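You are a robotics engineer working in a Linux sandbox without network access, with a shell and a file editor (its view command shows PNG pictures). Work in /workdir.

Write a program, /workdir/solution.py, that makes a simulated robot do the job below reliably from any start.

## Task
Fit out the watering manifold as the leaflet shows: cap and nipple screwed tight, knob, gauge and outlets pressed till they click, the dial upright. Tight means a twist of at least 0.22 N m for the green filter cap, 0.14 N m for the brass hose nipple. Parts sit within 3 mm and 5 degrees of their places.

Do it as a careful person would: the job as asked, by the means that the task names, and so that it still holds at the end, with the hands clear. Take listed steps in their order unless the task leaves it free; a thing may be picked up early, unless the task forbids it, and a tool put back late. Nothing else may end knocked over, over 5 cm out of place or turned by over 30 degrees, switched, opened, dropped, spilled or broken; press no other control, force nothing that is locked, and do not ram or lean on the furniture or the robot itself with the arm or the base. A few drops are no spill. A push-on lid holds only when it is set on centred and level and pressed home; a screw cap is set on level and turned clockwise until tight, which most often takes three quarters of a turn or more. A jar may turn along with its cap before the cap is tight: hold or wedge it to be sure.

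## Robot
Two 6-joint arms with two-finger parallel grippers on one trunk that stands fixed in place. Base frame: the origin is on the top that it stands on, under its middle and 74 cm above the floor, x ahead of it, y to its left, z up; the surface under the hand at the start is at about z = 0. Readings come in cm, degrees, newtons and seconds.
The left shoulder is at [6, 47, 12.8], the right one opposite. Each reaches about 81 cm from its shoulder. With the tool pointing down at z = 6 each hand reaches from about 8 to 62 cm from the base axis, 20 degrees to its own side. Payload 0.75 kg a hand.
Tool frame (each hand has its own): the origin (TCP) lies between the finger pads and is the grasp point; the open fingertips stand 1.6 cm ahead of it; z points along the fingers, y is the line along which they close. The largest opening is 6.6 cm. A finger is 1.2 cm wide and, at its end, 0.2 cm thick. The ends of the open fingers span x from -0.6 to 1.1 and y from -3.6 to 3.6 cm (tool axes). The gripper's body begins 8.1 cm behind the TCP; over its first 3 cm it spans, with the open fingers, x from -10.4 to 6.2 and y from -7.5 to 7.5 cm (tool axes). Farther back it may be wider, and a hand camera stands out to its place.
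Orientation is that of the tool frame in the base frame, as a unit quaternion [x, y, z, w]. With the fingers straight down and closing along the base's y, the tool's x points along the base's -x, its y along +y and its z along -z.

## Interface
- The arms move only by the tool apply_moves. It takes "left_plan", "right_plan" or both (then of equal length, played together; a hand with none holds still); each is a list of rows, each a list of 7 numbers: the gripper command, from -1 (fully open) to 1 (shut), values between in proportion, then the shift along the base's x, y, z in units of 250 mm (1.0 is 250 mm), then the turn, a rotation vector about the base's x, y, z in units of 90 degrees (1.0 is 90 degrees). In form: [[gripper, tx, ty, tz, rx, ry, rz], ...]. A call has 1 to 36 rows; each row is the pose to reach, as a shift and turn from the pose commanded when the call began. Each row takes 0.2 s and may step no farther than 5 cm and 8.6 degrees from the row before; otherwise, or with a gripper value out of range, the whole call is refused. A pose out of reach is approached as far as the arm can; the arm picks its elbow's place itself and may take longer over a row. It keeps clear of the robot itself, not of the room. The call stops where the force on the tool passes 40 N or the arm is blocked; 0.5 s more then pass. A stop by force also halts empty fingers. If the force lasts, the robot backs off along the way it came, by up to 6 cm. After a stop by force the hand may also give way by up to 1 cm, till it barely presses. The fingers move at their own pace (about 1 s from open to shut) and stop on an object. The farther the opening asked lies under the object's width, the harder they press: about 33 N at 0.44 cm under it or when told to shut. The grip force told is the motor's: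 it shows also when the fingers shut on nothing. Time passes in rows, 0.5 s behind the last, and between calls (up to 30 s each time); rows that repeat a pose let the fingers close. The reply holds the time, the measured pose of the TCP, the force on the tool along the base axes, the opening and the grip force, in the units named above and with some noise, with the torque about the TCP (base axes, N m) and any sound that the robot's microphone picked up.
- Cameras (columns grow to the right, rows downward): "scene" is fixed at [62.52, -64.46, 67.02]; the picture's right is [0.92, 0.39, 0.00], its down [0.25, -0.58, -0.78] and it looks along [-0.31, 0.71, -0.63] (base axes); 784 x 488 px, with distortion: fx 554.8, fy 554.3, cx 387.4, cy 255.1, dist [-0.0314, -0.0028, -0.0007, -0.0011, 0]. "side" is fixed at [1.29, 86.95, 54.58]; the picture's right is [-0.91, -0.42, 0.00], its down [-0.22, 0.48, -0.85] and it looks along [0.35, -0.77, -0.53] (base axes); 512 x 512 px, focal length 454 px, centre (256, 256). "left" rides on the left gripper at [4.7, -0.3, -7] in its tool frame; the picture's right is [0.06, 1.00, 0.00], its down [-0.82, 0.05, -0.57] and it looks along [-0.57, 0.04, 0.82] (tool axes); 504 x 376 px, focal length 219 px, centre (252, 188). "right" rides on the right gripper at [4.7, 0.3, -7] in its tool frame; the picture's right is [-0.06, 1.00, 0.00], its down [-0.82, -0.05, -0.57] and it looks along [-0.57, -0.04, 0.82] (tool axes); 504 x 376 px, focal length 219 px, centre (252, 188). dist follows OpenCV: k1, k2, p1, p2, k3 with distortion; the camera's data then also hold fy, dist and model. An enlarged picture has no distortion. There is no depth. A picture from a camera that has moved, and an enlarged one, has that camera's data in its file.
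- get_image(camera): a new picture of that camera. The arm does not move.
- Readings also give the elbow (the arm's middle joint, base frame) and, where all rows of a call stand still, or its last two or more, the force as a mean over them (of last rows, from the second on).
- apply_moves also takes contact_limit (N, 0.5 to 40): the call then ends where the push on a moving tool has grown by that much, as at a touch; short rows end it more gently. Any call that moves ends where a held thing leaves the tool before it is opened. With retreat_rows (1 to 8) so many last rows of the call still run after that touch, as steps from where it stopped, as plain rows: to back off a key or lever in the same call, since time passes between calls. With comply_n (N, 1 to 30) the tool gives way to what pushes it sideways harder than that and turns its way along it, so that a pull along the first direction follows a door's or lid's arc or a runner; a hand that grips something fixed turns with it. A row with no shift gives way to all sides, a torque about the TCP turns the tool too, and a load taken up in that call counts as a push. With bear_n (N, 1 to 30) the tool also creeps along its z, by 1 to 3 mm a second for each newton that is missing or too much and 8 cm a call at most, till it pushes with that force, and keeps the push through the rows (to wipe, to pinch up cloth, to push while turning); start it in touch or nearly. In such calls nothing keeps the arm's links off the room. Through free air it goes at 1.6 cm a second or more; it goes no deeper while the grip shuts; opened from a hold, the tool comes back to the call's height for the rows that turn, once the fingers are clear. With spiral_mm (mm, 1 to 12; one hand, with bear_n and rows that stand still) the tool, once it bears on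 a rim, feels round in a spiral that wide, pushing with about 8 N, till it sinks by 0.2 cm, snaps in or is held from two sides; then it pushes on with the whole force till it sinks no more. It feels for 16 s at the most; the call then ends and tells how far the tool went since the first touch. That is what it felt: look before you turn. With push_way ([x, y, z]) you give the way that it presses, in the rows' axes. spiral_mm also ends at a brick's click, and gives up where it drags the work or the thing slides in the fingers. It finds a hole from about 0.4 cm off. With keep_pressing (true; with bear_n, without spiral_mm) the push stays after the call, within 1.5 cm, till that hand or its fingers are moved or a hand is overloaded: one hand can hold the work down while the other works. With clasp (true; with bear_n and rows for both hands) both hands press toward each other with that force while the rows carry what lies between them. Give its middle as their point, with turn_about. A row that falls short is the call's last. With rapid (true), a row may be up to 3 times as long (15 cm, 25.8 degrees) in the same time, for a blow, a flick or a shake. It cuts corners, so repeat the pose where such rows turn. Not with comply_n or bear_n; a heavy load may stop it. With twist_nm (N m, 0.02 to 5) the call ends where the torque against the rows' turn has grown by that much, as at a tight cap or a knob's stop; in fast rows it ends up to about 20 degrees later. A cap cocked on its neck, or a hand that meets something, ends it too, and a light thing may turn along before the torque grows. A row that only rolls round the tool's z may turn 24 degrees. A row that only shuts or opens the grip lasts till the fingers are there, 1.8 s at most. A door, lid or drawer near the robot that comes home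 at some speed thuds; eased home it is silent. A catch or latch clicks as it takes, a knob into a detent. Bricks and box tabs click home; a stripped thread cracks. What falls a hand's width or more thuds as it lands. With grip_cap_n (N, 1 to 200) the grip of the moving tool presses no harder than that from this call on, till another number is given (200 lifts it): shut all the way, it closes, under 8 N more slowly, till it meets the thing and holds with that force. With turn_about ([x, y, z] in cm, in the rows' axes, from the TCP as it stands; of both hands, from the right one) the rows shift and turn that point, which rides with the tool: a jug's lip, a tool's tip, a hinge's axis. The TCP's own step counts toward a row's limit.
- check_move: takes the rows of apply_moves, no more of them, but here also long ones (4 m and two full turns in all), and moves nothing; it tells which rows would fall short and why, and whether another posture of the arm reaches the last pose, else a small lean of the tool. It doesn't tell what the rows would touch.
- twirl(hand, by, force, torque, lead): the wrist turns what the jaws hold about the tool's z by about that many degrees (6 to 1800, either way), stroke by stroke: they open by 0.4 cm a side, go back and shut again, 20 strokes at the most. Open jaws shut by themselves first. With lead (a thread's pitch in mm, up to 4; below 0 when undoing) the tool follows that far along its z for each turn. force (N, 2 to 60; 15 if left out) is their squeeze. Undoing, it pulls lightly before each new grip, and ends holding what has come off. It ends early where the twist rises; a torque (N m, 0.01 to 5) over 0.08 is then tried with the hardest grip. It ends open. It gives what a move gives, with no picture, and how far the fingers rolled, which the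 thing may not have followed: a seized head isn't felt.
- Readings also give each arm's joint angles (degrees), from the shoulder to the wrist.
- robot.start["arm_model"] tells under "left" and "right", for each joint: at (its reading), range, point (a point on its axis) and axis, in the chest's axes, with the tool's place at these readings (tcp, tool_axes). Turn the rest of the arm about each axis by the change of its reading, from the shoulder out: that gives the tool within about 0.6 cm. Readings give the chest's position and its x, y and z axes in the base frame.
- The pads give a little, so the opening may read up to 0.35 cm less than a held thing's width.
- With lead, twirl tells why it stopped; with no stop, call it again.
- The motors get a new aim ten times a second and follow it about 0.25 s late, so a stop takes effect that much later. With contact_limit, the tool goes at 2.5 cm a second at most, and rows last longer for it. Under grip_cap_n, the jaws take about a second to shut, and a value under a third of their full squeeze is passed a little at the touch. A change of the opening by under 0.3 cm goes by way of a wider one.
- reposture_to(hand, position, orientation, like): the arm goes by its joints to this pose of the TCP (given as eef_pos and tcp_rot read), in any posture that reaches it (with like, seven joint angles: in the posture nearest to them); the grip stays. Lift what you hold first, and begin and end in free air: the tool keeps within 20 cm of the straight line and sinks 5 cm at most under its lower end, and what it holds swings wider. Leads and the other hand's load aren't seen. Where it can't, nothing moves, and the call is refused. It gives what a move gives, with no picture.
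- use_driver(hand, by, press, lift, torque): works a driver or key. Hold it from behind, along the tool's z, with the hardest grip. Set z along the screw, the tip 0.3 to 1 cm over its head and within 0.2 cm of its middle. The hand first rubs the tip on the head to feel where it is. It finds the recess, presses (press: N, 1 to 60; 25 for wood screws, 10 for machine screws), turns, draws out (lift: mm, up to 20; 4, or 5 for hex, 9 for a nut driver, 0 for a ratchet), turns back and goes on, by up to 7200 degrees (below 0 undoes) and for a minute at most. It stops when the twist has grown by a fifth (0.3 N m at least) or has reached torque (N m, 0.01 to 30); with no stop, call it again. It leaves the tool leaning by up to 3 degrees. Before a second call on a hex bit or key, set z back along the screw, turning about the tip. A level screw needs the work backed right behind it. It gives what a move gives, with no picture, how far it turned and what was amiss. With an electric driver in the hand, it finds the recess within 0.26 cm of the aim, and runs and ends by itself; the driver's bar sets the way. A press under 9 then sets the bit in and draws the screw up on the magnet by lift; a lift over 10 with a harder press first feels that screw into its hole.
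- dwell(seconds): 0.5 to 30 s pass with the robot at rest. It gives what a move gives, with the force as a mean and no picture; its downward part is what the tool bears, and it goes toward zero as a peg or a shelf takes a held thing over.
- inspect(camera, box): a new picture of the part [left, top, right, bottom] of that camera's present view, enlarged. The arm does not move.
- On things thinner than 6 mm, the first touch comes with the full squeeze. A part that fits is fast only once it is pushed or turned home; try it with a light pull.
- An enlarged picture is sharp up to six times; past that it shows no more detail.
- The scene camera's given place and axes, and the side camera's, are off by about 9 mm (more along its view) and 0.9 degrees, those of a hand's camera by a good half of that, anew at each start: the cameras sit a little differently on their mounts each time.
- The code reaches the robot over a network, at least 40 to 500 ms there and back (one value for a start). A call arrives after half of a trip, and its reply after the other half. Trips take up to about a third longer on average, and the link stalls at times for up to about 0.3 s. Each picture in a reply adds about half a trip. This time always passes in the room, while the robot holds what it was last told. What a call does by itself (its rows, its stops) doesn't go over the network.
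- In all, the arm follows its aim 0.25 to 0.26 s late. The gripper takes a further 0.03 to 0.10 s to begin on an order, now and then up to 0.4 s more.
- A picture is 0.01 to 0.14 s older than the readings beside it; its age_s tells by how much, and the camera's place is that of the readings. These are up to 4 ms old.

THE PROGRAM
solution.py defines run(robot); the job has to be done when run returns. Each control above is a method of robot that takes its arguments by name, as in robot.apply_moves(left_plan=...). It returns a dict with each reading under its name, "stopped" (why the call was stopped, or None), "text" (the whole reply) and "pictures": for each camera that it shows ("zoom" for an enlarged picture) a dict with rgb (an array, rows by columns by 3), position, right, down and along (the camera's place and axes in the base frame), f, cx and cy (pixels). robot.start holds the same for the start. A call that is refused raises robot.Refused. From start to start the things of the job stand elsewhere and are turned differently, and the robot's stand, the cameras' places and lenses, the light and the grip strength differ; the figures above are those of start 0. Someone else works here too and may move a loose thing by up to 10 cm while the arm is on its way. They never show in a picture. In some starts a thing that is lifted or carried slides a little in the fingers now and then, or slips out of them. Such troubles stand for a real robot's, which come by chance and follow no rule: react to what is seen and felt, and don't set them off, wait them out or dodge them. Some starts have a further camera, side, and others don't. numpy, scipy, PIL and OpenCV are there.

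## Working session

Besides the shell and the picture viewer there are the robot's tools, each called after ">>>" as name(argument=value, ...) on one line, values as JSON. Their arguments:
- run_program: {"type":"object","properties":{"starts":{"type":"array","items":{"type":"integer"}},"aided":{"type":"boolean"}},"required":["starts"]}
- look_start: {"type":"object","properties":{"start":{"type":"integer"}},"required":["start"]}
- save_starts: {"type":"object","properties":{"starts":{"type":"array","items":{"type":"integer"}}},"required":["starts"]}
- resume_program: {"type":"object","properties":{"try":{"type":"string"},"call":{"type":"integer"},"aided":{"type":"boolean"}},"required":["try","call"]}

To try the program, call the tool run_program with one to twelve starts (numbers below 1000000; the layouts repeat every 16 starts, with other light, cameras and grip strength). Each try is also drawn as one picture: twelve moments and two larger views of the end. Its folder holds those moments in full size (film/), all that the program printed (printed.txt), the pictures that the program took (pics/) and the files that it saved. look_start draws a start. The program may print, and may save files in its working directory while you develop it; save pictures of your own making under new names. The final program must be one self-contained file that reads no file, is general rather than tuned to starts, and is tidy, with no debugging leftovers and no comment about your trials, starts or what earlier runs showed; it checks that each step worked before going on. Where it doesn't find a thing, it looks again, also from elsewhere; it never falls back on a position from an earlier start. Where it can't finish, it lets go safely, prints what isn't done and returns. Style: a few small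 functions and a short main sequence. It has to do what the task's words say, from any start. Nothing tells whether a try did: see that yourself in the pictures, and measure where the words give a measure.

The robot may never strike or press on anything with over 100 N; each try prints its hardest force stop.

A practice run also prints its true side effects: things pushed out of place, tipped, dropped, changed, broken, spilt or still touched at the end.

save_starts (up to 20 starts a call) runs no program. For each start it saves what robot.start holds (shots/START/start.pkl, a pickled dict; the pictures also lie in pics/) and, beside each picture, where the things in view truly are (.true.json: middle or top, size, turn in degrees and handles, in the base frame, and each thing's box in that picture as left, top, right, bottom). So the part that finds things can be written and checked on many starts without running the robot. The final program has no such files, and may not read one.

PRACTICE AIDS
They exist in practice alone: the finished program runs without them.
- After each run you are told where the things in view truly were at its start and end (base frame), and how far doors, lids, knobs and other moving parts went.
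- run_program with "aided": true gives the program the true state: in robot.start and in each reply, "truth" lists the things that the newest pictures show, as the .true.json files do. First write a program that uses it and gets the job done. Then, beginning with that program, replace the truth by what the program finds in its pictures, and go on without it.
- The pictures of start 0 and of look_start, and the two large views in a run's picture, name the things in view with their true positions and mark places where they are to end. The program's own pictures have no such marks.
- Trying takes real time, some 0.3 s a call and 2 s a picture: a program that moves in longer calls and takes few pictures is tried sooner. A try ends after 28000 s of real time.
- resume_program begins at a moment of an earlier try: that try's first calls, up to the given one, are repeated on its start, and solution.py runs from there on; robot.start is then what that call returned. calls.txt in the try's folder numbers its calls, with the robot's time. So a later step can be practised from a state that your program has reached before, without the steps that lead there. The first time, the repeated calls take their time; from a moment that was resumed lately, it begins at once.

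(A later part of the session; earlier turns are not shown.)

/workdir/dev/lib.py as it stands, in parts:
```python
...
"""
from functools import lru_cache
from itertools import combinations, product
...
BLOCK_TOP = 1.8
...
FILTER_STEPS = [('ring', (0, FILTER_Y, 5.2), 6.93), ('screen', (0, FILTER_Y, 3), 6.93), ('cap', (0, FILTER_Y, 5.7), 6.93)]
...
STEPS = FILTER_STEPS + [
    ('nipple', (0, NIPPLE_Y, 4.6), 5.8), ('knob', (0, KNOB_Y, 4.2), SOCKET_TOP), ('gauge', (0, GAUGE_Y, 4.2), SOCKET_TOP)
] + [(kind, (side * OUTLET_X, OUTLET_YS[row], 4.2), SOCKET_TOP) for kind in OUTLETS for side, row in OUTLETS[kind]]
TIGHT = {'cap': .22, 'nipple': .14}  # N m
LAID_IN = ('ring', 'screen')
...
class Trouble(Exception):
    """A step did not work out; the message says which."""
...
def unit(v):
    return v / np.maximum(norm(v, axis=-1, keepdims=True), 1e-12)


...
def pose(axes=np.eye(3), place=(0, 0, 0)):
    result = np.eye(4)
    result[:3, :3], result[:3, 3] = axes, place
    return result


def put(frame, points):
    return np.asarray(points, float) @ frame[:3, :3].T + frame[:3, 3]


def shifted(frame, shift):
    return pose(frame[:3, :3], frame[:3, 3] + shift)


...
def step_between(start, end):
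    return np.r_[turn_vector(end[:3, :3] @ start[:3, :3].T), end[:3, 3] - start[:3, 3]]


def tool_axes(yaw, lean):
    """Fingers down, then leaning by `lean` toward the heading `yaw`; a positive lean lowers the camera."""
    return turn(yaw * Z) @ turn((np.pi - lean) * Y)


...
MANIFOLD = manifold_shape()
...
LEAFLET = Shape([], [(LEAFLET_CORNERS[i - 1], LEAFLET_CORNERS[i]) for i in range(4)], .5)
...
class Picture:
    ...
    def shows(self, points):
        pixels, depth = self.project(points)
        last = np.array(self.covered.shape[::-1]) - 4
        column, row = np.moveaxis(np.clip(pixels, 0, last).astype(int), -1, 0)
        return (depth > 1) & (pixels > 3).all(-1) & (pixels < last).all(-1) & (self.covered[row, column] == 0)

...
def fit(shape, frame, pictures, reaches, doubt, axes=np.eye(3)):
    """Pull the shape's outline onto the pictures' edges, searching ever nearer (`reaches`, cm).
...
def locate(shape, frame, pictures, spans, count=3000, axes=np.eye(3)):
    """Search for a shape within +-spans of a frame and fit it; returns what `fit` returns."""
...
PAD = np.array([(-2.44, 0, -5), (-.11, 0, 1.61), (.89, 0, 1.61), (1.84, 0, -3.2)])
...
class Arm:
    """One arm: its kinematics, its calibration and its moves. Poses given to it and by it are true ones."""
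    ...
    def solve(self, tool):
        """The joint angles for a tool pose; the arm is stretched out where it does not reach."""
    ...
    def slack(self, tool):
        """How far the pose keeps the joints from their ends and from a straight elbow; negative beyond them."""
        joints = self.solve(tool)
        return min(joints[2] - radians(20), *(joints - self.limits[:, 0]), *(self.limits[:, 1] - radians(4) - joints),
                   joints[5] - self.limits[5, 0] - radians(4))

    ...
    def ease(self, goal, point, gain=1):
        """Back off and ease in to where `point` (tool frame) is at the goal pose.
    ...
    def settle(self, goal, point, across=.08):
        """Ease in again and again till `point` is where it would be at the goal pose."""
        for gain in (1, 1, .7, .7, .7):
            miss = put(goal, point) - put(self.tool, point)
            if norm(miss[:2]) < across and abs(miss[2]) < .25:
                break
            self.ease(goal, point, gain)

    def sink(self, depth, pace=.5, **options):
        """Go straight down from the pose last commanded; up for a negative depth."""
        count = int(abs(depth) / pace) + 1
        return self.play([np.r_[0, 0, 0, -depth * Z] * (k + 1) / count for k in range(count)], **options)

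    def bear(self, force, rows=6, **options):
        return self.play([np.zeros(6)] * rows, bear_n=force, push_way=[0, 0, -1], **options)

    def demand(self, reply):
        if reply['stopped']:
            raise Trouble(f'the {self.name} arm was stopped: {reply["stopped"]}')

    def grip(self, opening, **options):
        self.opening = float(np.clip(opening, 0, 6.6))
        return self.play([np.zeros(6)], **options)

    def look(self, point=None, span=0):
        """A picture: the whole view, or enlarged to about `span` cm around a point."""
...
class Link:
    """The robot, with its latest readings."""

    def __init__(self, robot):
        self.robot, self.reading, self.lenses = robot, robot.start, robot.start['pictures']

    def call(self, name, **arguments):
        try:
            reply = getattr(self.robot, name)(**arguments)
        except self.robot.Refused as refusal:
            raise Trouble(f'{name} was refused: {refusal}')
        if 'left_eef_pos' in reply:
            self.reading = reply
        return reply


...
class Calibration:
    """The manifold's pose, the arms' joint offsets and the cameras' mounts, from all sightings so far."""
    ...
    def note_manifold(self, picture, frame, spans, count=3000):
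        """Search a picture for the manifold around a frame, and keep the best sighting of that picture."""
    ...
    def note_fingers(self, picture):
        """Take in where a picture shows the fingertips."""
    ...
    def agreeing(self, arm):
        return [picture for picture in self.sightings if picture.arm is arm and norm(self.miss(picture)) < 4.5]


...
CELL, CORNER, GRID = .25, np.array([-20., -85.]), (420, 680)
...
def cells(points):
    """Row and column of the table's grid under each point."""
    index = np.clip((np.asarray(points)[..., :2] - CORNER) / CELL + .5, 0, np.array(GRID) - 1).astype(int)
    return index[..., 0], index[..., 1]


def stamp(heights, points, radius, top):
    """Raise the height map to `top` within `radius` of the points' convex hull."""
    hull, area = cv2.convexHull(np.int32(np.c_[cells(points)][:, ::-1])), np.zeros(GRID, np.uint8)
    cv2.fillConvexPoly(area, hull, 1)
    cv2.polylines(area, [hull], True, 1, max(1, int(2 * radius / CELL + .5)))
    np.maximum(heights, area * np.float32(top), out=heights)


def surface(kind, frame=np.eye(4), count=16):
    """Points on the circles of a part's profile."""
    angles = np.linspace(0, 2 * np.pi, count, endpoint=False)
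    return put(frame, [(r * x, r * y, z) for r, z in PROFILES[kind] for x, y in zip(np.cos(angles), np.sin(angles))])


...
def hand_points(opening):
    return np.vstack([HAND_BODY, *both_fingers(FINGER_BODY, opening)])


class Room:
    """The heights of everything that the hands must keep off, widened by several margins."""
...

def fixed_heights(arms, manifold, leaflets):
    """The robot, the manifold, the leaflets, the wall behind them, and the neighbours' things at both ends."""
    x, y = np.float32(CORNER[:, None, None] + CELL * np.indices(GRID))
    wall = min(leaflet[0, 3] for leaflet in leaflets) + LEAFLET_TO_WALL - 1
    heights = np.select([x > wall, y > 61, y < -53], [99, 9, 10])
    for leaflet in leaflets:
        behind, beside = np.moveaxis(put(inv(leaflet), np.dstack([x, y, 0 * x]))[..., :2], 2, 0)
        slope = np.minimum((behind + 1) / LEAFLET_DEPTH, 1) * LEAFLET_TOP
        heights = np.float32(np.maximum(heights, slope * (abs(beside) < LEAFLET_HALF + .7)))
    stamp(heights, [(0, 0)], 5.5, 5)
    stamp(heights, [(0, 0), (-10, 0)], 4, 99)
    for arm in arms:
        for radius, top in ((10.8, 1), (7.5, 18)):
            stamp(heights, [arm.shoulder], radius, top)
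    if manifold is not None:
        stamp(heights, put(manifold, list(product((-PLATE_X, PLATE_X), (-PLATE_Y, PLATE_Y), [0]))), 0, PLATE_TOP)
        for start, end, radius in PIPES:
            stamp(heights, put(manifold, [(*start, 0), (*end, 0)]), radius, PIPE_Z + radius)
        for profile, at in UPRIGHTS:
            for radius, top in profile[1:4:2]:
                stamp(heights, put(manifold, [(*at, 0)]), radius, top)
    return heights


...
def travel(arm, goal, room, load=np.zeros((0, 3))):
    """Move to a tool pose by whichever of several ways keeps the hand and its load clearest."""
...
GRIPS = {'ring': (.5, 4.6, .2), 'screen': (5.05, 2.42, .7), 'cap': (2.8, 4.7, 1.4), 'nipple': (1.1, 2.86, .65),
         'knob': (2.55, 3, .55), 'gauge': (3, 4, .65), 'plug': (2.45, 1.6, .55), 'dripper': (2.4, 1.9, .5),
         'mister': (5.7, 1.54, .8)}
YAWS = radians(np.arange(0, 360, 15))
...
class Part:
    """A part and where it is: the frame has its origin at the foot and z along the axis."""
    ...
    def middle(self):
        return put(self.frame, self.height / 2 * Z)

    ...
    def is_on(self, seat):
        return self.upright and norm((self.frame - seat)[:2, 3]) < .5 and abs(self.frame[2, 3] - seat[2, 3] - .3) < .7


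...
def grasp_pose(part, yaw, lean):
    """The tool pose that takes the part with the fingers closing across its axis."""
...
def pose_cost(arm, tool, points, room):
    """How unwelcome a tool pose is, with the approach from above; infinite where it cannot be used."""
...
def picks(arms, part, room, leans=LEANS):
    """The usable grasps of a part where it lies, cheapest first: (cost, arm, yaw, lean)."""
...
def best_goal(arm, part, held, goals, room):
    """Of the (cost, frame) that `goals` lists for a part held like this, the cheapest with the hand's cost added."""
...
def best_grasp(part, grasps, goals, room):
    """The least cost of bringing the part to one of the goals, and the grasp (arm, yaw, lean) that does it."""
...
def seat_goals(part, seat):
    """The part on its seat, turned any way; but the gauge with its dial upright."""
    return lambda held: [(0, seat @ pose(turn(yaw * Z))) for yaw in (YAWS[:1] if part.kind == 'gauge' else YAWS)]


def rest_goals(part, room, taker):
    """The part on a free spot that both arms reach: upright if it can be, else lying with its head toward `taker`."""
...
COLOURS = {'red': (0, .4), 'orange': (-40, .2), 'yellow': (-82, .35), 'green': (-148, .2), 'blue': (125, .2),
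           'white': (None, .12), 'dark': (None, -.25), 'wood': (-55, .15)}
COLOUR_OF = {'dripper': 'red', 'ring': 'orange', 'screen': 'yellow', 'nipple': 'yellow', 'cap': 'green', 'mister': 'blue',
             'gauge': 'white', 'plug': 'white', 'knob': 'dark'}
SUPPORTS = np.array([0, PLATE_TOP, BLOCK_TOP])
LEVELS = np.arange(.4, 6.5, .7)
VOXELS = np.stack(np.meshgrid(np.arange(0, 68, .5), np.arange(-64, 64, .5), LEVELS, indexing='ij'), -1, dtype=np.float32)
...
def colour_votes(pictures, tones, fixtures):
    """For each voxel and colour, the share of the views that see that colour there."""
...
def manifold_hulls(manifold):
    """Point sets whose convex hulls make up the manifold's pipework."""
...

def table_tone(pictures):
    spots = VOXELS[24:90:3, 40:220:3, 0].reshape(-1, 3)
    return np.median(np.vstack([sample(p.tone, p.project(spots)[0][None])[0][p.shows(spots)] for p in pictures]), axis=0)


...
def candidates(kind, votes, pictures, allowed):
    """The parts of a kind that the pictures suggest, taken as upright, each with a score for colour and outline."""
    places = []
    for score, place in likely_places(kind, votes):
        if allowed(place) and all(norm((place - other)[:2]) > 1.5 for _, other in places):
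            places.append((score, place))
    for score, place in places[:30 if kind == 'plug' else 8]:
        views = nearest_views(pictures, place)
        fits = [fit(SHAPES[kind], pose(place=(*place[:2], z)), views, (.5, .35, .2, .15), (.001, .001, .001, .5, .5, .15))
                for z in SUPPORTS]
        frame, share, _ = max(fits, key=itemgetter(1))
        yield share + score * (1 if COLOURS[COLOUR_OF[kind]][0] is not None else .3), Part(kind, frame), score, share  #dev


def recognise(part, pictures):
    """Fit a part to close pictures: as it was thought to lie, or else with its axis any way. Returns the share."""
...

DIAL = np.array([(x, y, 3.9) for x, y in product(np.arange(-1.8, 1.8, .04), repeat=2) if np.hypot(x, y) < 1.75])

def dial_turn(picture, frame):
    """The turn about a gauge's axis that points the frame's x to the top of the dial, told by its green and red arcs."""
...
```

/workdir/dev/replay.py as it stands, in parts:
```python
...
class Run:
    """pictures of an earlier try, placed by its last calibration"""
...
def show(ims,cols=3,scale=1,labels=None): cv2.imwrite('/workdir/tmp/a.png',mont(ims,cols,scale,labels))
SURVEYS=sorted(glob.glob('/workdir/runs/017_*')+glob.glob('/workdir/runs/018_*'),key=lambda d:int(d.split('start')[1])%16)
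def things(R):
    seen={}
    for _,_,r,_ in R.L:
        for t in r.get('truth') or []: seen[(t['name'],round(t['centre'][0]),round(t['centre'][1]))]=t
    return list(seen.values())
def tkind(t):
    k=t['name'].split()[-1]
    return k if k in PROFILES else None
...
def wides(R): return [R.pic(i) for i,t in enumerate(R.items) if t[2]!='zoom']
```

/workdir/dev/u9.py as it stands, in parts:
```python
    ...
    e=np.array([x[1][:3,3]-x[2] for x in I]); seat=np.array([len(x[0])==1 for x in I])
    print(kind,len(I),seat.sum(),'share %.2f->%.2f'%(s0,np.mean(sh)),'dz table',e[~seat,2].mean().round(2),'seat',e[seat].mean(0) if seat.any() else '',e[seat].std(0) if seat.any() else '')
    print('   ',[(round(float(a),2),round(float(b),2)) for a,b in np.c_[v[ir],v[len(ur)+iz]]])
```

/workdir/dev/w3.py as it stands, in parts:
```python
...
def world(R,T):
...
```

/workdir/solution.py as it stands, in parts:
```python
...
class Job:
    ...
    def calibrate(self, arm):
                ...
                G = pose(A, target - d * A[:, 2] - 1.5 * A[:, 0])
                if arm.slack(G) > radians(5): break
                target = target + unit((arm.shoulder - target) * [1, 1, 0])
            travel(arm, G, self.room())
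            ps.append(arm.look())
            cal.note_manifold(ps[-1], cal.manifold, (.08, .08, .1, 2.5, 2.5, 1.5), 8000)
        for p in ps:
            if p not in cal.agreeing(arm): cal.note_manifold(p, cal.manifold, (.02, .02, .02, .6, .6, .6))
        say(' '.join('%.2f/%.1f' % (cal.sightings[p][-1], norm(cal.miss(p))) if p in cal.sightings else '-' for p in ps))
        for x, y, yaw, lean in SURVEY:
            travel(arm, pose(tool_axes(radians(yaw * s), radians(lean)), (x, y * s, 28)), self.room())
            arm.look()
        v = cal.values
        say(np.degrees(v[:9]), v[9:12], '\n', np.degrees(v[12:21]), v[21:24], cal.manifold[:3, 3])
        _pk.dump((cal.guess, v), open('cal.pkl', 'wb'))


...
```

```bash
cd /workdir/dev; python3 - <<'EOF'
p='src/h_survey.py'; s=open(p).read()
s=s.replace("        yield share + score * (1 if COLOURS[COLOUR_OF[kind]][0] is not None else .3), Part(kind, frame), score, share  #dev\n","        yield share + score / 2, Part(kind, frame)\n")
open(p,'w').write(s)
EOF
cat > src/i_bench.py <<'EOF'
# ---------------------------------------------------------------- the work place

# Views of the manifold for the left arm (mirrored for the right): place along it, yaw, lean, distance.
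MANIFOLD_VIEWS = ((0, 0, 20, 17), (0, -50, 25, 15), (3, -100, 0, 15), (10, -40, -10, 14), (5, 70, 10, 15))
# Views of the table likewise: x, y, yaw, lean.
TABLE_VIEWS = ((16, 12, 0, -8), (20, 32, -40, -15), (31, 10, -90, 5), (34, 21, -90, 0), (34, 33, -90, 0), (34, 45, -90, 0),
               (32, 57, -90, 0), (45, 48, -20, 0), (47, 30, 0, 0))


class Bench:
    """The robot and all that it knows of its work place."""

    def __init__(self, robot):
        self.link = Link(robot)
        self.arms = [Arm(self.link, 'left'), Arm(self.link, 'right')]
        self.calibration = Calibration(self.arms)
        self.leaflets = [pose(place=(47.5, y, 0)) for y in (-63, -21, 21, 63)]  # kept off all along till they are seen
        self.clutter = np.zeros(GRID, np.float32)
        self.parts, self.doubts, self.hold, self.outdated = [], [], None, True
        self.random = np.random.default_rng(0)

    @property
    def manifold(self):
        return self.calibration.manifold

    def loose(self, kind=None):
        return [part for part in self.parts if not part.seated and kind in (None, part.kind)]

    def room(self, without=None, also=()):
        heights = np.maximum(fixed_heights(self.arms, self.manifold, self.leaflets), self.clutter)
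        for part in (*self.parts, *also):
            if part is not without:
                stamp(heights, part.points, 0, part.points[:, 2].max())
        return Room(heights)

    def park(self, arm):
        goal = pose(tool_axes(0, 0), (30, 50 * arm.side, 26))
        if norm(arm.tool[:3, 3] - goal[:3, 3]) > 8:
            travel(arm, goal, self.room())

    def go(self, arm, goal):
        """Move one arm, with the other one out of its way."""
        self.park(self.arms[arm.side > 0])
        if self.hold:
            travel(arm, goal, self.room(self.hold.part), surface(self.hold.part.kind, self.hold.held))
        else:
            travel(arm, goal, self.room())

    def close_up(self, arm, part, margin=4):
        picture = arm.look(part.middle, max(part.height, 2 * part.radius) + margin)
        picture.blockers = [(MANIFOLD, self.manifold)] + [
            (other.shape, other.frame) for other in self.parts if other is not part and norm(other.middle - part.middle) < 12]
        return picture

    def as_seen(self, arm, seat):
        """A frame on the manifold, corrected by where the arm's camera sees the manifold now."""
        picture = arm.look()
        picture.blockers = [(part.shape, part.frame) for part in self.parts if norm(part.middle - seat[:3, 3]) < 25]
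        frame, share, _ = fit(MANIFOLD, self.manifold, [picture], (.5, .3, .2, .1, .1), (.01,) * 3 + (.3,) * 3)
        if share < .6:
            frame, share, _ = locate(MANIFOLD, frame, [picture], (.03, .03, .03, 1, 1, 1))
        say('   manifold %.2f' % share, (frame @ inv(self.manifold) @ seat - seat)[:3, 3])  #dev
        if share < .4:
            raise Trouble('the manifold was not where it had been')
        return frame @ inv(self.manifold) @ seat


def calibrate(bench, arm):
    """Learn where an arm's hand and camera truly are from its fingers and from views of the manifold."""
    calibration = bench.calibration
    for x, y in ((30, 10), (27, 0), (33, 18), (25, 12)):
        bench.go(arm, pose(tool_axes(0, radians(12)), (x, y * arm.side, 28)))
        for opening in (3, 6.6):
            arm.grip(opening)
            calibration.note_fingers(arm.look(put(arm.tool, .8 * Z), opening + 1))
        pictures = [arm.look()]
        if bench.manifold is None:
            calibration.note_manifold(pictures[0], pose(place=(35, 4, 0)), (.09, .09, .3, 8, 15, 1.2), 30000)
        else:
            calibration.note_manifold(pictures[0], bench.manifold, (.09, .09, .2, 4, 4, 1.5), 15000)
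        if bench.manifold is None:
            continue
        for y, yaw, lean, distance in MANIFOLD_VIEWS:
            axes = tool_axes(radians(yaw * arm.side), radians(lean))
            goal = pose(axes, put(bench.manifold, (0, y * arm.side, 4)) - axes @ (1.5, 0, distance))
            inward = unit((arm.shoulder - goal[:3, 3]) * [1, 1, 0])
            bench.go(arm, next((shifted(goal, k * inward) for k in range(30)
                                if arm.slack(shifted(goal, k * inward)) > radians(5)), goal))
            pictures.append(arm.look())
            calibration.note_manifold(pictures[-1], bench.manifold, (.08, .08, .1, 2.5, 2.5, 1.5), 8000)
        for picture in pictures:
            if picture not in calibration.agreeing(arm):
                calibration.note_manifold(picture, bench.manifold, (.02, .02, .02, .6, .6, .6))
        say(arm.name, ' '.join('%.2f/%.1f' % (calibration.sightings[p][-1], norm(calibration.miss(p))) if p in calibration.sightings else '-' for p in pictures), len(calibration.fingers))  #dev
        _pk.dump((calibration.guess, calibration.values), open('cal.pkl', 'wb'))  #dev
        if len(calibration.agreeing(arm)) >= 4 and any(seen_by is arm for seen_by, _, _ in calibration.fingers):
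            return
    raise Trouble(f'the {arm.name} camera did not find the manifold')


def find_leaflets(bench, pictures):
    """Narrow the keep-out along the wall to the leaflet behind the manifold and its neighbour on the right."""
    found = []
    for y, span in ((bench.manifold[1, 3], 12), (-66, 8)):
        guess = pose(place=(52, y, 0))
        views = sorted(pictures, key=lambda picture: -picture.shows(put(guess, LEAFLET.creases[:, :3])).sum())[:8]
        found.append(locate(LEAFLET, guess, views, (0, 0, .08, 6, span, 0), 10000))
    say('leaflets', [(f[0][:2, 3], round(f[1], 2)) for f in found])  #dev
    if found[0][1] > .2:
        bench.leaflets = [found[0][0], found[1][0] if found[1][1] > .2 else pose(place=(found[0][0][0, 3] - 1, -60, 0))]


def view_table(bench):
    """Pictures of the whole table from both hands, each time from somewhat other places."""
    pictures, scatter = [], min(len(bench.doubts), 2)
    for arm in sorted(bench.arms, key=lambda arm: abs(arm.tool[1, 3])):
        arm.grip(6.6)
        for x, y, yaw, lean in TABLE_VIEWS:
            dx, dy, dyaw = bench.random.uniform(-1, 1, 3) * scatter * (1, 1.5, 8)
            bench.go(arm, pose(tool_axes(radians(yaw * arm.side + dyaw), radians(lean)), (x + dx, y * arm.side + dy, 28)))
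            pictures.append(arm.look())
    return pictures


def survey(bench):
    """Look the table over and note the likeliest place of each part that is still loose, and what else stands about."""
    pictures = view_table(bench)
    if len(bench.leaflets) > 2:
        find_leaflets(bench, pictures + list(bench.calibration.sightings))
    bench.parts = [part for part in bench.parts if part.seated]
    tones = {arm: table_tone([picture for picture in pictures if picture.arm is arm]) for arm in bench.arms}
    fixtures = manifold_hulls(bench.manifold) + [(part.points - part.middle) * 1.1 + part.middle for part in bench.parts]
    votes = colour_votes(pictures, tones, fixtures)
    taken = fixed_heights(bench.arms, None, bench.leaflets)
    wanted = Counter(kind for kind, _, _ in STEPS) - Counter(part.kind for part in bench.parts)
    found = [(score - .25 * sum(doubt.kind == kind and norm(doubt.middle - part.middle) < 2 for doubt in bench.doubts), part)
             for kind in wanted
             for score, part in candidates(kind, votes[COLOUR_OF[kind]], pictures, lambda place: taken[cells(place)] < 2)]
    bench.clutter = block_heights(votes['wood'])
    for score, part in sorted(found, key=itemgetter(0), reverse=True):
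        gap = min((norm(other.middle - part.middle) for other in bench.parts), default=99)
        if wanted[part.kind] > 0 and gap > 1.5:
            wanted[part.kind] -= 1
            bench.parts.append(part)
            say('  found', part.kind, part.frame[:3, 3], round(score, 2))  #dev
        elif part.kind == 'nipple' and score > .45 and gap > 5:
            stamp(bench.clutter, part.points, 0, part.height)
    bench.outdated = False


def viewpoints(bench, part):
    """An arm and two tool poses from which its camera sees a part closely and from different sides."""
    room, around, points, views = bench.room(), bench.room(part).heights, hand_points(6.6), []
    for arm, yaw, lean in product(bench.arms, YAWS[::2], radians([-20, 0, 15, 30])):
        axes = tool_axes(yaw, lean)
        tool = pose(axes, part.middle - (part.height / 2 + 6.5) * axes[:, 2])
        sight = np.linspace(part.middle, (tool @ arm.mount)[:3, 3], 30)
        cost = pose_cost(arm, tool, points, room) + (around[cells(sight)] > sight[:, 2] - 1).sum() / 4 - 3 * lean
        if cost < np.inf:
            views.append((cost, arm, tool, unit(sight[-1] - sight[0])))
    pairs = [(a[0] + b[0] + 10 * max(a[3] @ b[3] - .6, 0) + .3 * norm(a[1].solve(a[2]) - b[1].solve(b[2])), a[1], a[2], b[2])
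             for a, b in combinations(views, 2) if a[1] is b[1]]
    if not pairs:
        raise Trouble(f'a {part.kind} lies out of reach')
    pairs = sorted(pairs, key=itemgetter(0))[:1 + 10 * len(bench.doubts)]
    return pairs[bench.random.integers(len(pairs))][1:]


def study(bench, part):
    """Look at a part closely and settle just how it lies. If it is not there, the table is to be surveyed anew."""
    doubt, bench.outdated = Part(part.kind, part.frame), True
    bench.doubts.append(doubt)
    (arm, *tools), pictures = viewpoints(bench, part), []
    arm.opening = 6.6
    for tool in tools:
        bench.go(arm, tool)
        pictures.append(bench.close_up(arm, part, 5))
    share = recognise(part, pictures)
    say(' study', part.kind, arm.name, 'share %.2f' % share, part.frame[:3, 3], 'axis', part.frame[:3, 2], tr(part))  #dev
    if share < .55:
        part.frame = doubt.frame
        raise Trouble(f'the {part.kind} was not where it had been seen')
    if part.upright:
        part.frame = pose(place=part.frame[:3, 3])
    gaps = SUPPORTS - part.points[:, 2].min()
    part.frame = shifted(part.frame, min(gaps, key=abs) * (abs(gaps).min() < .35) * Z)
    if part.kind == 'gauge' and part.upright:
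        part.frame = part.frame @ dial_turn(pictures[-1], fit(part.shape, part.frame, pictures[-1:], (.3, .1), FREE_SHIFT)[0])
    bench.doubts.pop()
    bench.outdated = False


EOF
cat > src/j_work.py <<'EOF'
# ---------------------------------------------------------------- handling a part

FINGERTIP = np.array([.4, 0, 1.3])


class Hold:
    """A part in a hand; `held` is the part's frame in the tool frame."""

    def __init__(self, bench, arm, part):
        self.bench, self.arm, self.part = bench, arm, part
        self.held = inv(arm.tool) @ part.frame
        self.held[1, 3] -= put(self.held, GRIPS[part.kind][0] * Z)[1]

    @property
    def frame(self):
        return self.arm.tool @ self.held

    def tool_at(self, goal, height=0):
        return shifted(goal, height * Z) @ inv(self.held)

    def height_over(self, goal):
        return self.frame[2, 3] - goal[2, 3]

    def measure(self):
        """See how the part sits in the fingers; returns whether it has slid."""
        part = self.part
        part.frame = self.frame
        picture = self.bench.close_up(self.arm, part)
        axes = picture.tool[:3, :3]
        frame, share, _ = fit(part.shape, part.frame, [picture], (.3, .2, .1, .05), (.02, .03, .02, .3, .2, .3), axes)
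        other, better, _ = locate(part.shape, part.frame, [picture], (.04, .4, .04, 1.2, .15, 1.2), 3000, axes)
        slid = better > share + .08
        if slid:
            frame, share, _ = fit(part.shape, other, [picture], (.2, .1, .05), (.05, .1, .05, .3, .2, .3), axes)
        say('   held %.2f %.2f' % (share, better), 'SLID' * slid, np.degrees(step_between(self.held, inv(picture.tool) @ frame)[:3]), step_between(self.held, inv(picture.tool) @ frame)[3:], 'w', self.arm.width, tr(part))  #dev
        if share < .4:
            raise Trouble(f'the {part.kind} was not seen in the fingers')
        if part.kind == 'gauge' and part.upright:
            frame = frame @ dial_turn(picture, frame)
        part.frame, self.held = frame, inv(picture.tool) @ frame
        return slid

    def release(self):
        self.part.frame = self.frame
        self.arm.grip(self.part.width + .8)
        self.bench.hold = None
        self.arm.sink(-self.part.height + GRIPS[self.part.kind][0] - 3.5, 1)


def pick(bench, part, arm, yaw, lean):
    """Come down over a part, check its place once more, and grip it."""
    grasp = grasp_pose(part, yaw, lean)
    over = part.points[:, 2].max() - put(grasp, PAD)[:, 2].min() + .6
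    arm.opening = min(part.width + 1.3, 6.6)
    bench.go(arm, shifted(grasp, (over + 3.5) * Z))
    arm.ease(shifted(grasp, (over + 1.2) * Z), FINGERTIP)
    frame, share, _ = locate(part.shape, part.frame, [bench.close_up(arm, part)], (.003, .003, .003, 1, 1, .15))
    say(' pick', arm.name, np.degrees([yaw, lean]), 'share %.2f' % share, (frame - part.frame)[:3, 3], 'call', len(LOG), 't', bench.link.reading['time_s'])  #dev
    if share < .5:
        raise Trouble(f'the {part.kind} had been moved')
    part.frame = frame
    grasp = grasp_pose(part, yaw, lean)
    arm.settle(shifted(grasp, over * Z), FINGERTIP, .12)
    for _ in range(2):
        depth = (put(arm.tool, FINGERTIP) - put(grasp, FINGERTIP))[2]
        if depth > .08:
            arm.demand(arm.sink(depth))
    if part.kind == 'ring' and part.upright:
        arm.bear(3, 4)
    say('  at', put(arm.tool, FINGERTIP) - put(grasp, FINGERTIP))  #dev
    arm.grip(0)
    say('  width', arm.width, tr(part))  #dev
    if abs(arm.width - part.width + .1) > .45:
        arm.grip(part.width + 1.3)
        raise Trouble(f'the {part.kind} was not gripped')
    bench.hold = Hold(bench, arm, part)
    return bench.hold


def carry(hold, goals, clear):
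    """Lift the part and bring it over the best of the goals, `clear` and 3 cm above it; returns that goal."""
    bench, arm, part = hold.bench, hold.arm, hold.part
    room = bench.room(part)
    beside = room.widened[-1][cells(surface(part.kind, hold.frame))].max()
    arm.demand(arm.sink(-np.clip(min(beside, 9) + 1 - hold.frame[2, 3], 3, 8), 1))
    for _ in range(3):
        cost, goal = best_goal(arm, part, hold.held, goals, room)
        if goal is None:
            break
        bench.go(arm, hold.tool_at(goal, clear + 3))
        if not hold.measure():
            return goal
    raise Trouble(f'the {part.kind} sat too badly in the fingers')


def set_down(hold):
    """Put the held part on a free spot in the middle of the table."""
    arm, part = hold.arm, hold.part
    goal = carry(hold, rest_goals(part, hold.bench.room(part), taker(hold.bench, part)), 1)
    say(' set down', goal[:3, 3], goal[:3, 2])  #dev
    arm.ease(hold.tool_at(goal, 1), hold.held[:3, 3])
    for _ in range(2):
        height = surface(part.kind, hold.frame)[:, 2].min()
        if height > .05:
            arm.sink(height + .1, .3)
    hold.release()


def taker(bench, part):
    """The arm that is nearer to where a part belongs."""
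    place = next(place for kind, place, _ in STEPS if kind == part.kind)
    return bench.arms[int(put(bench.manifold, place)[1] < 0)]


def line_up(hold, goal, clear):
    """Bring the part's foot just over its socket, by eye; returns the goal as the camera sees it from there."""
    arm, seen = hold.arm, goal
    arm.ease(hold.tool_at(goal, clear + 1.5), hold.held[:3, 3])
    for _ in range(4):
        hold.measure()
        seen = hold.bench.as_seen(arm, goal)
        miss = step_between(hold.frame, shifted(seen, (clear + .5) * Z))
        say('  miss', np.degrees(miss[:3]), miss[3:])  #dev
        if norm(miss[3:5]) < .1 and abs(miss[5]) < .4 and norm(miss[:3]) < radians(2):
            break
        arm.ease(hold.tool_at(seen, clear + .5), hold.held[:3, 3])
        arm.settle(hold.tool_at(seen, clear + .5), hold.held[:3, 3])
    return seen


def insert(hold, goal, mouth, clear):
    """Line the part up and feel it into its socket, as far as it goes with a light push."""
    arm, kind = hold.arm, hold.part.kind
    for _ in range(3):
        seen = line_up(hold, goal, clear)
        if kind == 'ring':
            arm.sink(hold.height_over(seen) - .1, .3)
        else:
            arm.sink(max(hold.height_over(seen) - mouth - .5, 0))
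            arm.bear(4, 14 if kind == 'screen' else 7)
            say('  bear4 %.2f' % hold.height_over(seen), arm.link.clicks, tr(hold.part))  #dev
            if hold.height_over(seen) > mouth - .35:
                arm.bear(6, spiral_mm=3)
                if kind == 'screen':
                    arm.bear(4, 14)
        say('  in %.2f' % hold.height_over(seen), arm.link.clicks, tr(hold.part))  #dev
        if hold.height_over(seen) < mouth - .3:
            return seen
        arm.demand(arm.sink(hold.height_over(seen) - clear - 3, 1))
    raise Trouble(f'the {kind} did not enter its socket')


def press_home(hold, seat, clicks):
    """Press harder and harder till the part clicks."""
    for force in (8, 11, 15, 20, 25):
        if hold.arm.link.clicks > clicks:
            return
        hold.arm.bear(force)
        say('  press', force, '%.2f' % hold.height_over(seat), hold.arm.link.clicks, tr(hold.part))  #dev


def screw_tight(hold):
    """Turn the part clockwise till a fresh grip meets half as much twist again as the task asks."""
    arm, kind = hold.arm, hold.part.kind
    for _ in range(8):
        reply = arm.link.call('twirl', hand=arm.name, by=1440, force=15, torque=1.5 * TIGHT[kind], lead=2)
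        say('  twirl', reply['fingers rolled'], reply['strokes'], [l for l in reply['text'].split('\n') if l.startswith('stopped')], arm.tool[:3, 3], tr(hold.part))  #dev
        if 'rose to the torque' in reply['text'] and reply['fingers rolled'] < 30:
            return
    raise Trouble(f'the {kind} did not get tight')


def check_seated(bench, arm, part, seat):
    """Make sure by eye that the part is all the way on its seat."""
    part.frame = seat
    seen = bench.as_seen(arm, seat)
    picture = bench.close_up(arm, part)
    frame, share, _ = locate(part.shape, seen, [picture], (.02, .02, .001, .03, .03, 1.2), 1000)
    say('  seated? share %.2f' % share, (frame - seen)[:3, 3], tr(part))  #dev
    if part.kind == 'gauge' and share > .5:
        say('  dial off', np.degrees(step_between(seen, frame @ dial_turn(picture, frame))[:3]))  #dev
    if share < .5 or abs(frame[2, 3] - seen[2, 3]) > .28:
        raise Trouble(f'the {part.kind} is not on its seat')
    part.seated = True


# ---------------------------------------------------------------- the job

def plan(bench, part, seat):
    """A grasp for a part, and whether it takes the part to the seat or only to a better place on the table."""
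    room, level = bench.room(part), part.kind in (*TIGHT, 'ring')
    grasps = picks(bench.arms, part, room)
    cost, grasp = np.inf, None
    if seat is not None and (part.upright or not (level or part.kind == 'gauge')):
        cost, grasp = best_grasp(part, [g for g in grasps if g[3] == 0 or not level], seat_goals(part, seat), room)
    if cost > 7:
        detour, other = best_grasp(part, grasps, rest_goals(part, room, taker(bench, part)), room)
        say(' plan direct %.1f relay %.1f' % (cost, detour), len(grasps))  #dev
        if detour + 5 < cost:
            return other, False
    if grasp is None:
        raise Trouble(f'no way was found to take a {part.kind}')
    return grasp, True


def clear_way(bench, kind, seat):
    """Move off those loose parts that the fingers could not get at once this seat is taken."""
    for part in bench.loose():
        if part.kind != kind and norm((part.frame - seat)[:2, 3]) < 8:
            now, then = (min([g[0] for g in picks(bench.arms, part, bench.room(part, also))], default=99)
                         for also in ((), [Part(kind, seat)]))
            if then > now + 2:
                say(' clear', part.kind, now, then)  #dev
                study(bench, part)
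                set_down(pick(bench, part, *plan(bench, part, None)[0]))


def attempt(bench, kind, place, mouth):
    """One go at a step of the leaflet; returns whether the step is done."""
    if bench.outdated or not bench.loose(kind):
        survey(bench)
    if not bench.loose(kind):
        raise Trouble(f'no {kind} was found')
    seat = bench.manifold @ pose(place=place)
    clear_way(bench, kind, seat)
    part = min(bench.loose(kind), key=lambda part: (not part.is_on(seat), abs(part.frame[0, 3] - bench.manifold[0, 3])))
    study(bench, part)
    grasp, direct = plan(bench, part, seat)
    in_place, clicks = part.is_on(seat) and kind not in LAID_IN, bench.link.clicks
    hold = pick(bench, part, *grasp)
    if not direct:
        set_down(hold)
        return False
    if not in_place:
        clear = max(mouth, bench.room(part).heights[cells(seat[:3, 3])]) - place[2]
        seat_seen = insert(hold, carry(hold, seat_goals(part, seat), clear), mouth - place[2], clear)
    if kind in TIGHT:
        screw_tight(hold)
    elif kind not in LAID_IN:
        press_home(hold, seat, clicks)
    hold.release()
    check_seated(bench, hold.arm, part, seat)
    return True


def let_go(bench):
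    """After a mishap: put down what is still held, and raise the hands."""
    hold = bench.hold
    if hold and hold.arm.width < .5 * hold.part.width:
        bench.parts.remove(hold.part)
        bench.hold, bench.outdated = None, True
    elif hold:
        try:
            set_down(hold)
        except Trouble:
            if hold.arm.width > .5 * hold.part.width:
                hold.arm.sink(hold.arm.tool[2, 3], contact_limit=6)
            hold.release()
            bench.outdated = True
    for arm in bench.arms:
        arm.sink(-np.clip(14 - arm.tool[2, 3], 0, 6), 1)


def do_step(bench, step):
    """Try a step till it is done; returns whether it is."""
    for _ in range(10):
        say('\n==', step[0], 'call', len(LOG), 't', bench.link.reading['time_s'])  #dev
        try:
            if attempt(bench, *step):
                return True
        except Trouble as trouble:
            print(f'{step[0]}: {trouble}')
            say('TROUBLE', trouble, 'call', len(LOG))  #dev
            let_go(bench)
    return False


def run(robot):
    bench, undone = Bench(robot), list(STEPS)
    try:
        for arm in bench.arms:
            calibrate(bench, arm)
        for step in STEPS:
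            if not (step in FILTER_STEPS and step != undone[0]) and do_step(bench, step):
                undone.remove(step)
        for arm in bench.arms:
            bench.park(arm)
    except Trouble as trouble:
        print(f'Stopped: {trouble}')
    print('Not done: ' + ', '.join(kind for kind, _, _ in undone) if undone else 'The manifold is fitted out.')
EOF
python3 - <<'EOF'
p='/workdir/dev/src/a_head.py'; s=open(p).read()
s=s.replace("from functools","from collections import Counter\nfrom functools")
open(p,'w').write(s)
p='/workdir/dev/src/c_arm.py'; s=open(p).read()
s=s.replace('''    """The robot, with its latest readings."""''','''    """The robot, with its latest readings and the number of clicks that it has heard."""''')
s=s.replace("robot.start, robot.start['pictures']\n","robot.start, robot.start['pictures']\n        self.clicks = 0\n")
s=s.replace("            self.reading = reply\n","            self.reading = reply\n        self.clicks += any(sound in str(reply.get('heard')) for sound in ('snap', 'click'))\n")
open(p,'w').write(s)
p='/workdir/dev/src/h_survey.py'; s=open(p).read()
s=s.replace('''def table_tone(''','''def block_heights(votes):
    """A height map of the wooden blocks, from the votes for their colour."""
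    tops = cv2.morphologyEx(np.uint8(votes[..., abs(LEVELS - BLOCK_TOP).argmin()] > .5), cv2.MORPH_CLOSE, np.ones((5, 5)))
    tops, heights = cv2.morphologyEx(tops, cv2.MORPH_OPEN, np.ones((9, 9))), np.zeros(GRID, np.float32)
    count, labels = cv2.connectedComponents(tops)
    for label in range(1, count):
        stamp(heights, VOXELS[labels == label, 0], .25, BLOCK_TOP)
    return heights


def table_tone(''')
s=s.replace("DIAL = np.array","FREE_SHIFT = (.001, .001, .001, .5, .5, .15)\nDIAL = np.array").replace("(.5, .35, .2, .15), (.001, .001, .001, .5, .5, .15))\n                for z in SUPPORTS]","(.5, .35, .2, .15), FREE_SHIFT) for z in SUPPORTS]")
open(p,'w').write(s)
EOF
cat > devlog.py <<'EOF'


# ---- development wrapper (not part of the final program)
import pickle as _pk, time as _tm, traceback as _tb
LOG = []
def say(*a):
    print(*a, file=open('say.txt', 'a'))
def tr(part):
    for _, _, r, _ in LOG[::-1][:3]:
        T = [t for t in r.get('truth') or [] if t['name'].endswith(part.kind)]
        if T:
            t = min(T, key=lambda t: norm(np.array(t['centre'][:2]) - part.middle[:2]))
            return 'T%s tilt %s yaw %s z%s' % (t['centre'][:2], t['tilt'], t['yaw'], t['foot_top_z'])
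    return ''
_call = Link.call
def _logged(self, name, **k):
    r = _call(self, name, **k)
    LOG.append((name, k, {a: b for a, b in r.items() if a != 'pictures'}, {c: {a: b for a, b in p.items() if a != 'rgb'} for c, p in r.get('pictures', {}).items()}))
    if r.get('stopped') and name == 'apply_moves' and 'spiral_mm' not in k: say('   STOP', r['stopped'], 'call', len(LOG))
    if r.get('heard') and 'snap' not in str(r['heard']): say('   HEARD', r['heard'])
    return r
Link.call = _logged
_run = run
def run(robot):
    np.set_printoptions(precision=2, suppress=True, linewidth=200, legacy='1.25')
    LOG.append(('start', {}, {a: v for a, v in robot.start.items() if a != 'pictures'}, {c: {a: b for a, b in p.items() if a != 'rgb'} for c, p in robot.start['pictures'].items()}))
    t = _tm.time()
    try:
        _run(robot)
    except Exception:
        print(_tb.format_exc())
    finally:
        _pk.dump(LOG, open('log.pkl', 'wb'))
        print('calls', len(LOG), 'real', round(_tm.time() - t), 'cpu', round(_tm.process_time()))
EOF
cat > build.sh <<'EOF'
#!/bin/bash
# usage: build.sh [extra files...]  -> /workdir/solution.py with logging ; build.sh final -> clean
cd /workdir/dev
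cat src/*.py | grep -v '#dev$' > lib.py
if [ "$1" == final ]; then cp lib.py ../solution.py; else cat src/*.py "$@" devlog.py > ../solution.py; fi
python3 -m py_compile ../solution.py lib.py && wc -l ../solution.py
EOF
./build.sh
cat > w6.py <<'EOF'
from replay import *
import lib
from w3 import world
ims=[]
for d in SURVEYS[1::2]:
    R=Run(d); T=things(R); P=wides(R); t0=time.time()
    B=Bench.__new__(Bench); B.link=R.link; B.arms=R.arms; B.calibration=R.cal; B.leaflets=[pose(place=(47.5, y, 0)) for y in (-63, -21, 21, 63)]; B.parts=[];B.doubts=[];B.hold=None;B.random=np.random.default_rng(0)
    R.cal.sightings={p:0 for p in P[:6]+P[15:21]}
    lib.view_table=lambda b:P[6:15]+P[21:30]
    survey(B)
    bad=[(p.kind,p.frame[:3,3]) for p in B.parts if min(norm(t['centre'][:2]-p.middle[:2]) for t in T if tkind(t)==p.kind)>1.5]
    t1=time.time(); v=viewpoints(B,B.parts[0])
    print(d[-2:],[l[:2,3] for l in B.leaflets],len(B.parts),bad,round(t1-t0),round(time.time()-t1,1),flush=True)
    im=cv2.applyColorMap(np.uint8(np.sqrt(np.minimum(B.room().heights,12)/12)*255),cv2.COLORMAP_VIRIDIS)
    w=np.uint8(world(R,T)>1.2)
    cv2.polylines(im,cv2.findContours(w,cv2.RETR_LIST,cv2.CHAIN_APPROX_SIMPLE)[0],True,(0,0,255))
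    ims.append(im[60:380,80:600][::-1,::-1])
show(ims,3,1)
EOF
python3 w6.py
```

```text
Sorry: IndentationError: expected an indented block after 'if' statement on line 1310 (lib.py, line 1311)Traceback (most recent call last):
  File "/workdir/dev/w6.py", line 1, in <module>
    from replay import *
  File "/workdir/dev/replay.py", line 2, in <module>
    from lib import *
  File "/workdir/dev/lib.py", line 1311
    if share < .5 or abs(frame[2, 3] - seen[2, 3]) > .28:
    ^^
IndentationError: expected an indented block after 'if' statement on line 1310
```

```bash
cd /workdir/dev; sed -i "s/    if part.kind == 'gauge' and share > .5:$/    if part.kind == 'gauge' and share > .5:  #dev/" src/j_work.py; ./build.sh; python3 w6.py
```

```text
1472 ../solution.py
33 [array([55.19,  3.94]), array([ 55.5 , -71.08])] 14 [] 22 0.2
35 [array([47.7 , -0.16]), array([ 49.25, -75.59])] 14 [] 22 0.5
37 [array([54.51, 14.05]), array([ 54.79, -60.48])] 14 [] 25 0.2
39 [array([55.2 , -2.13]), array([ 53.55, -75.87])] 14 [] 24 0.6
41 [array([49.53,  3.75]), array([ 50.1 , -71.78])] 14 [] 25 0.4
27 [array([49.81, -7.44]), array([ 50.1, -80.2])] 14 [] 21 0.3
29 [array([52.59, 10.71]), array([ 55.16, -65.14])] 14 [] 22 0.5
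15 [array([54.27, 14.68]), array([ 55.11, -59.81])] 14 [('ring', array([59.06, 44.09,  0.63]))] 22 0.5
```

View /workdir/tmp/a.png

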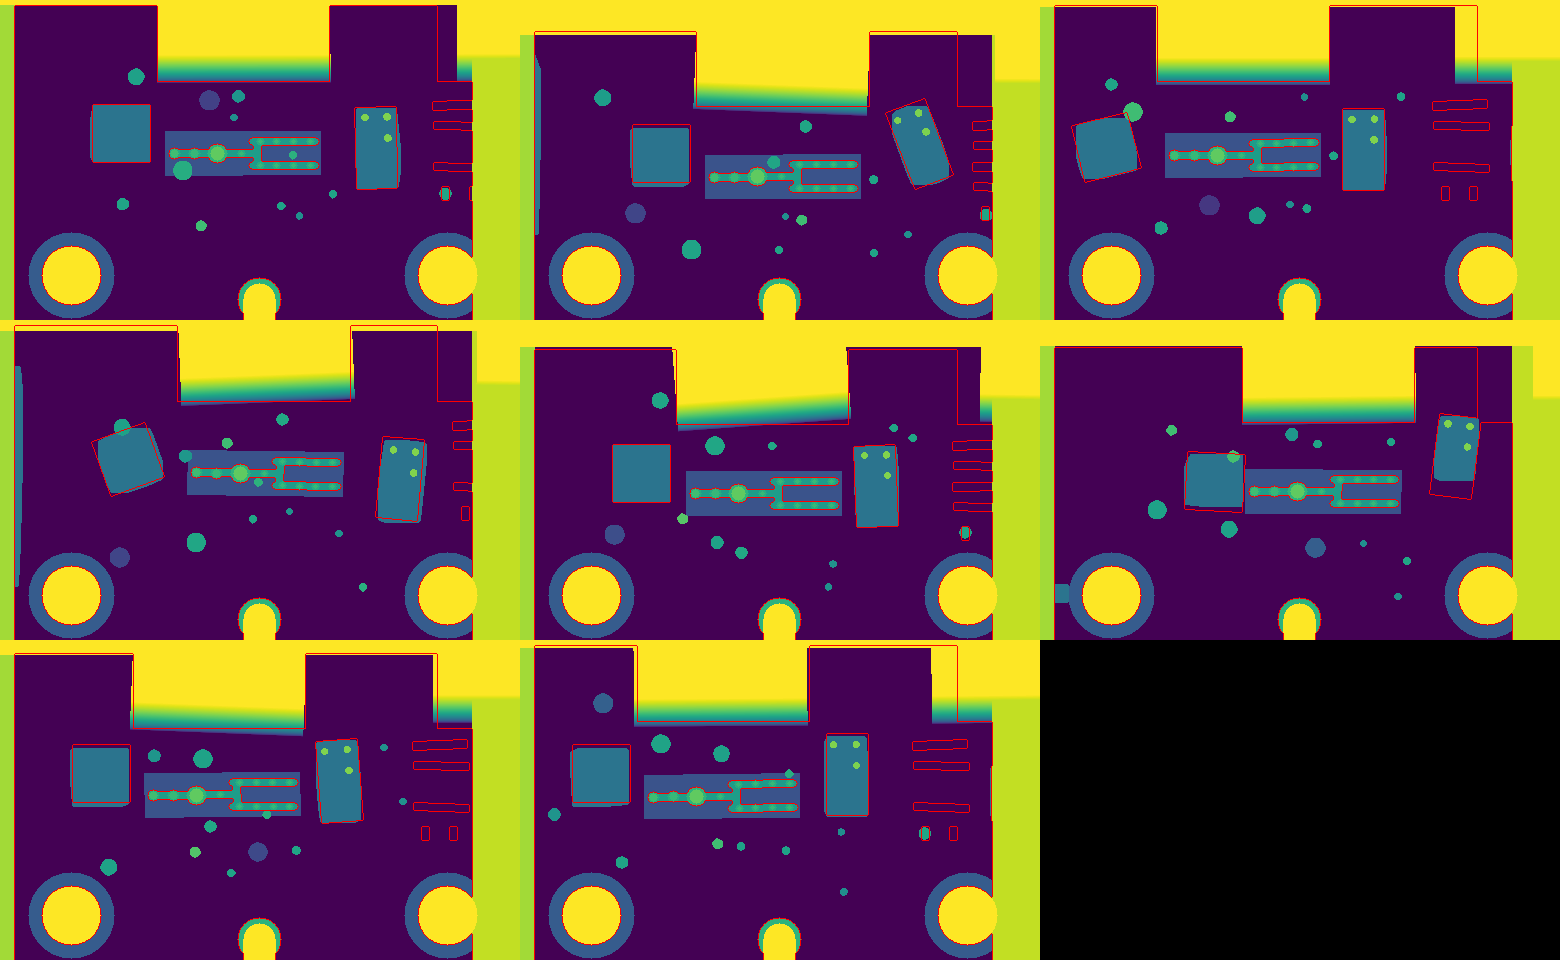

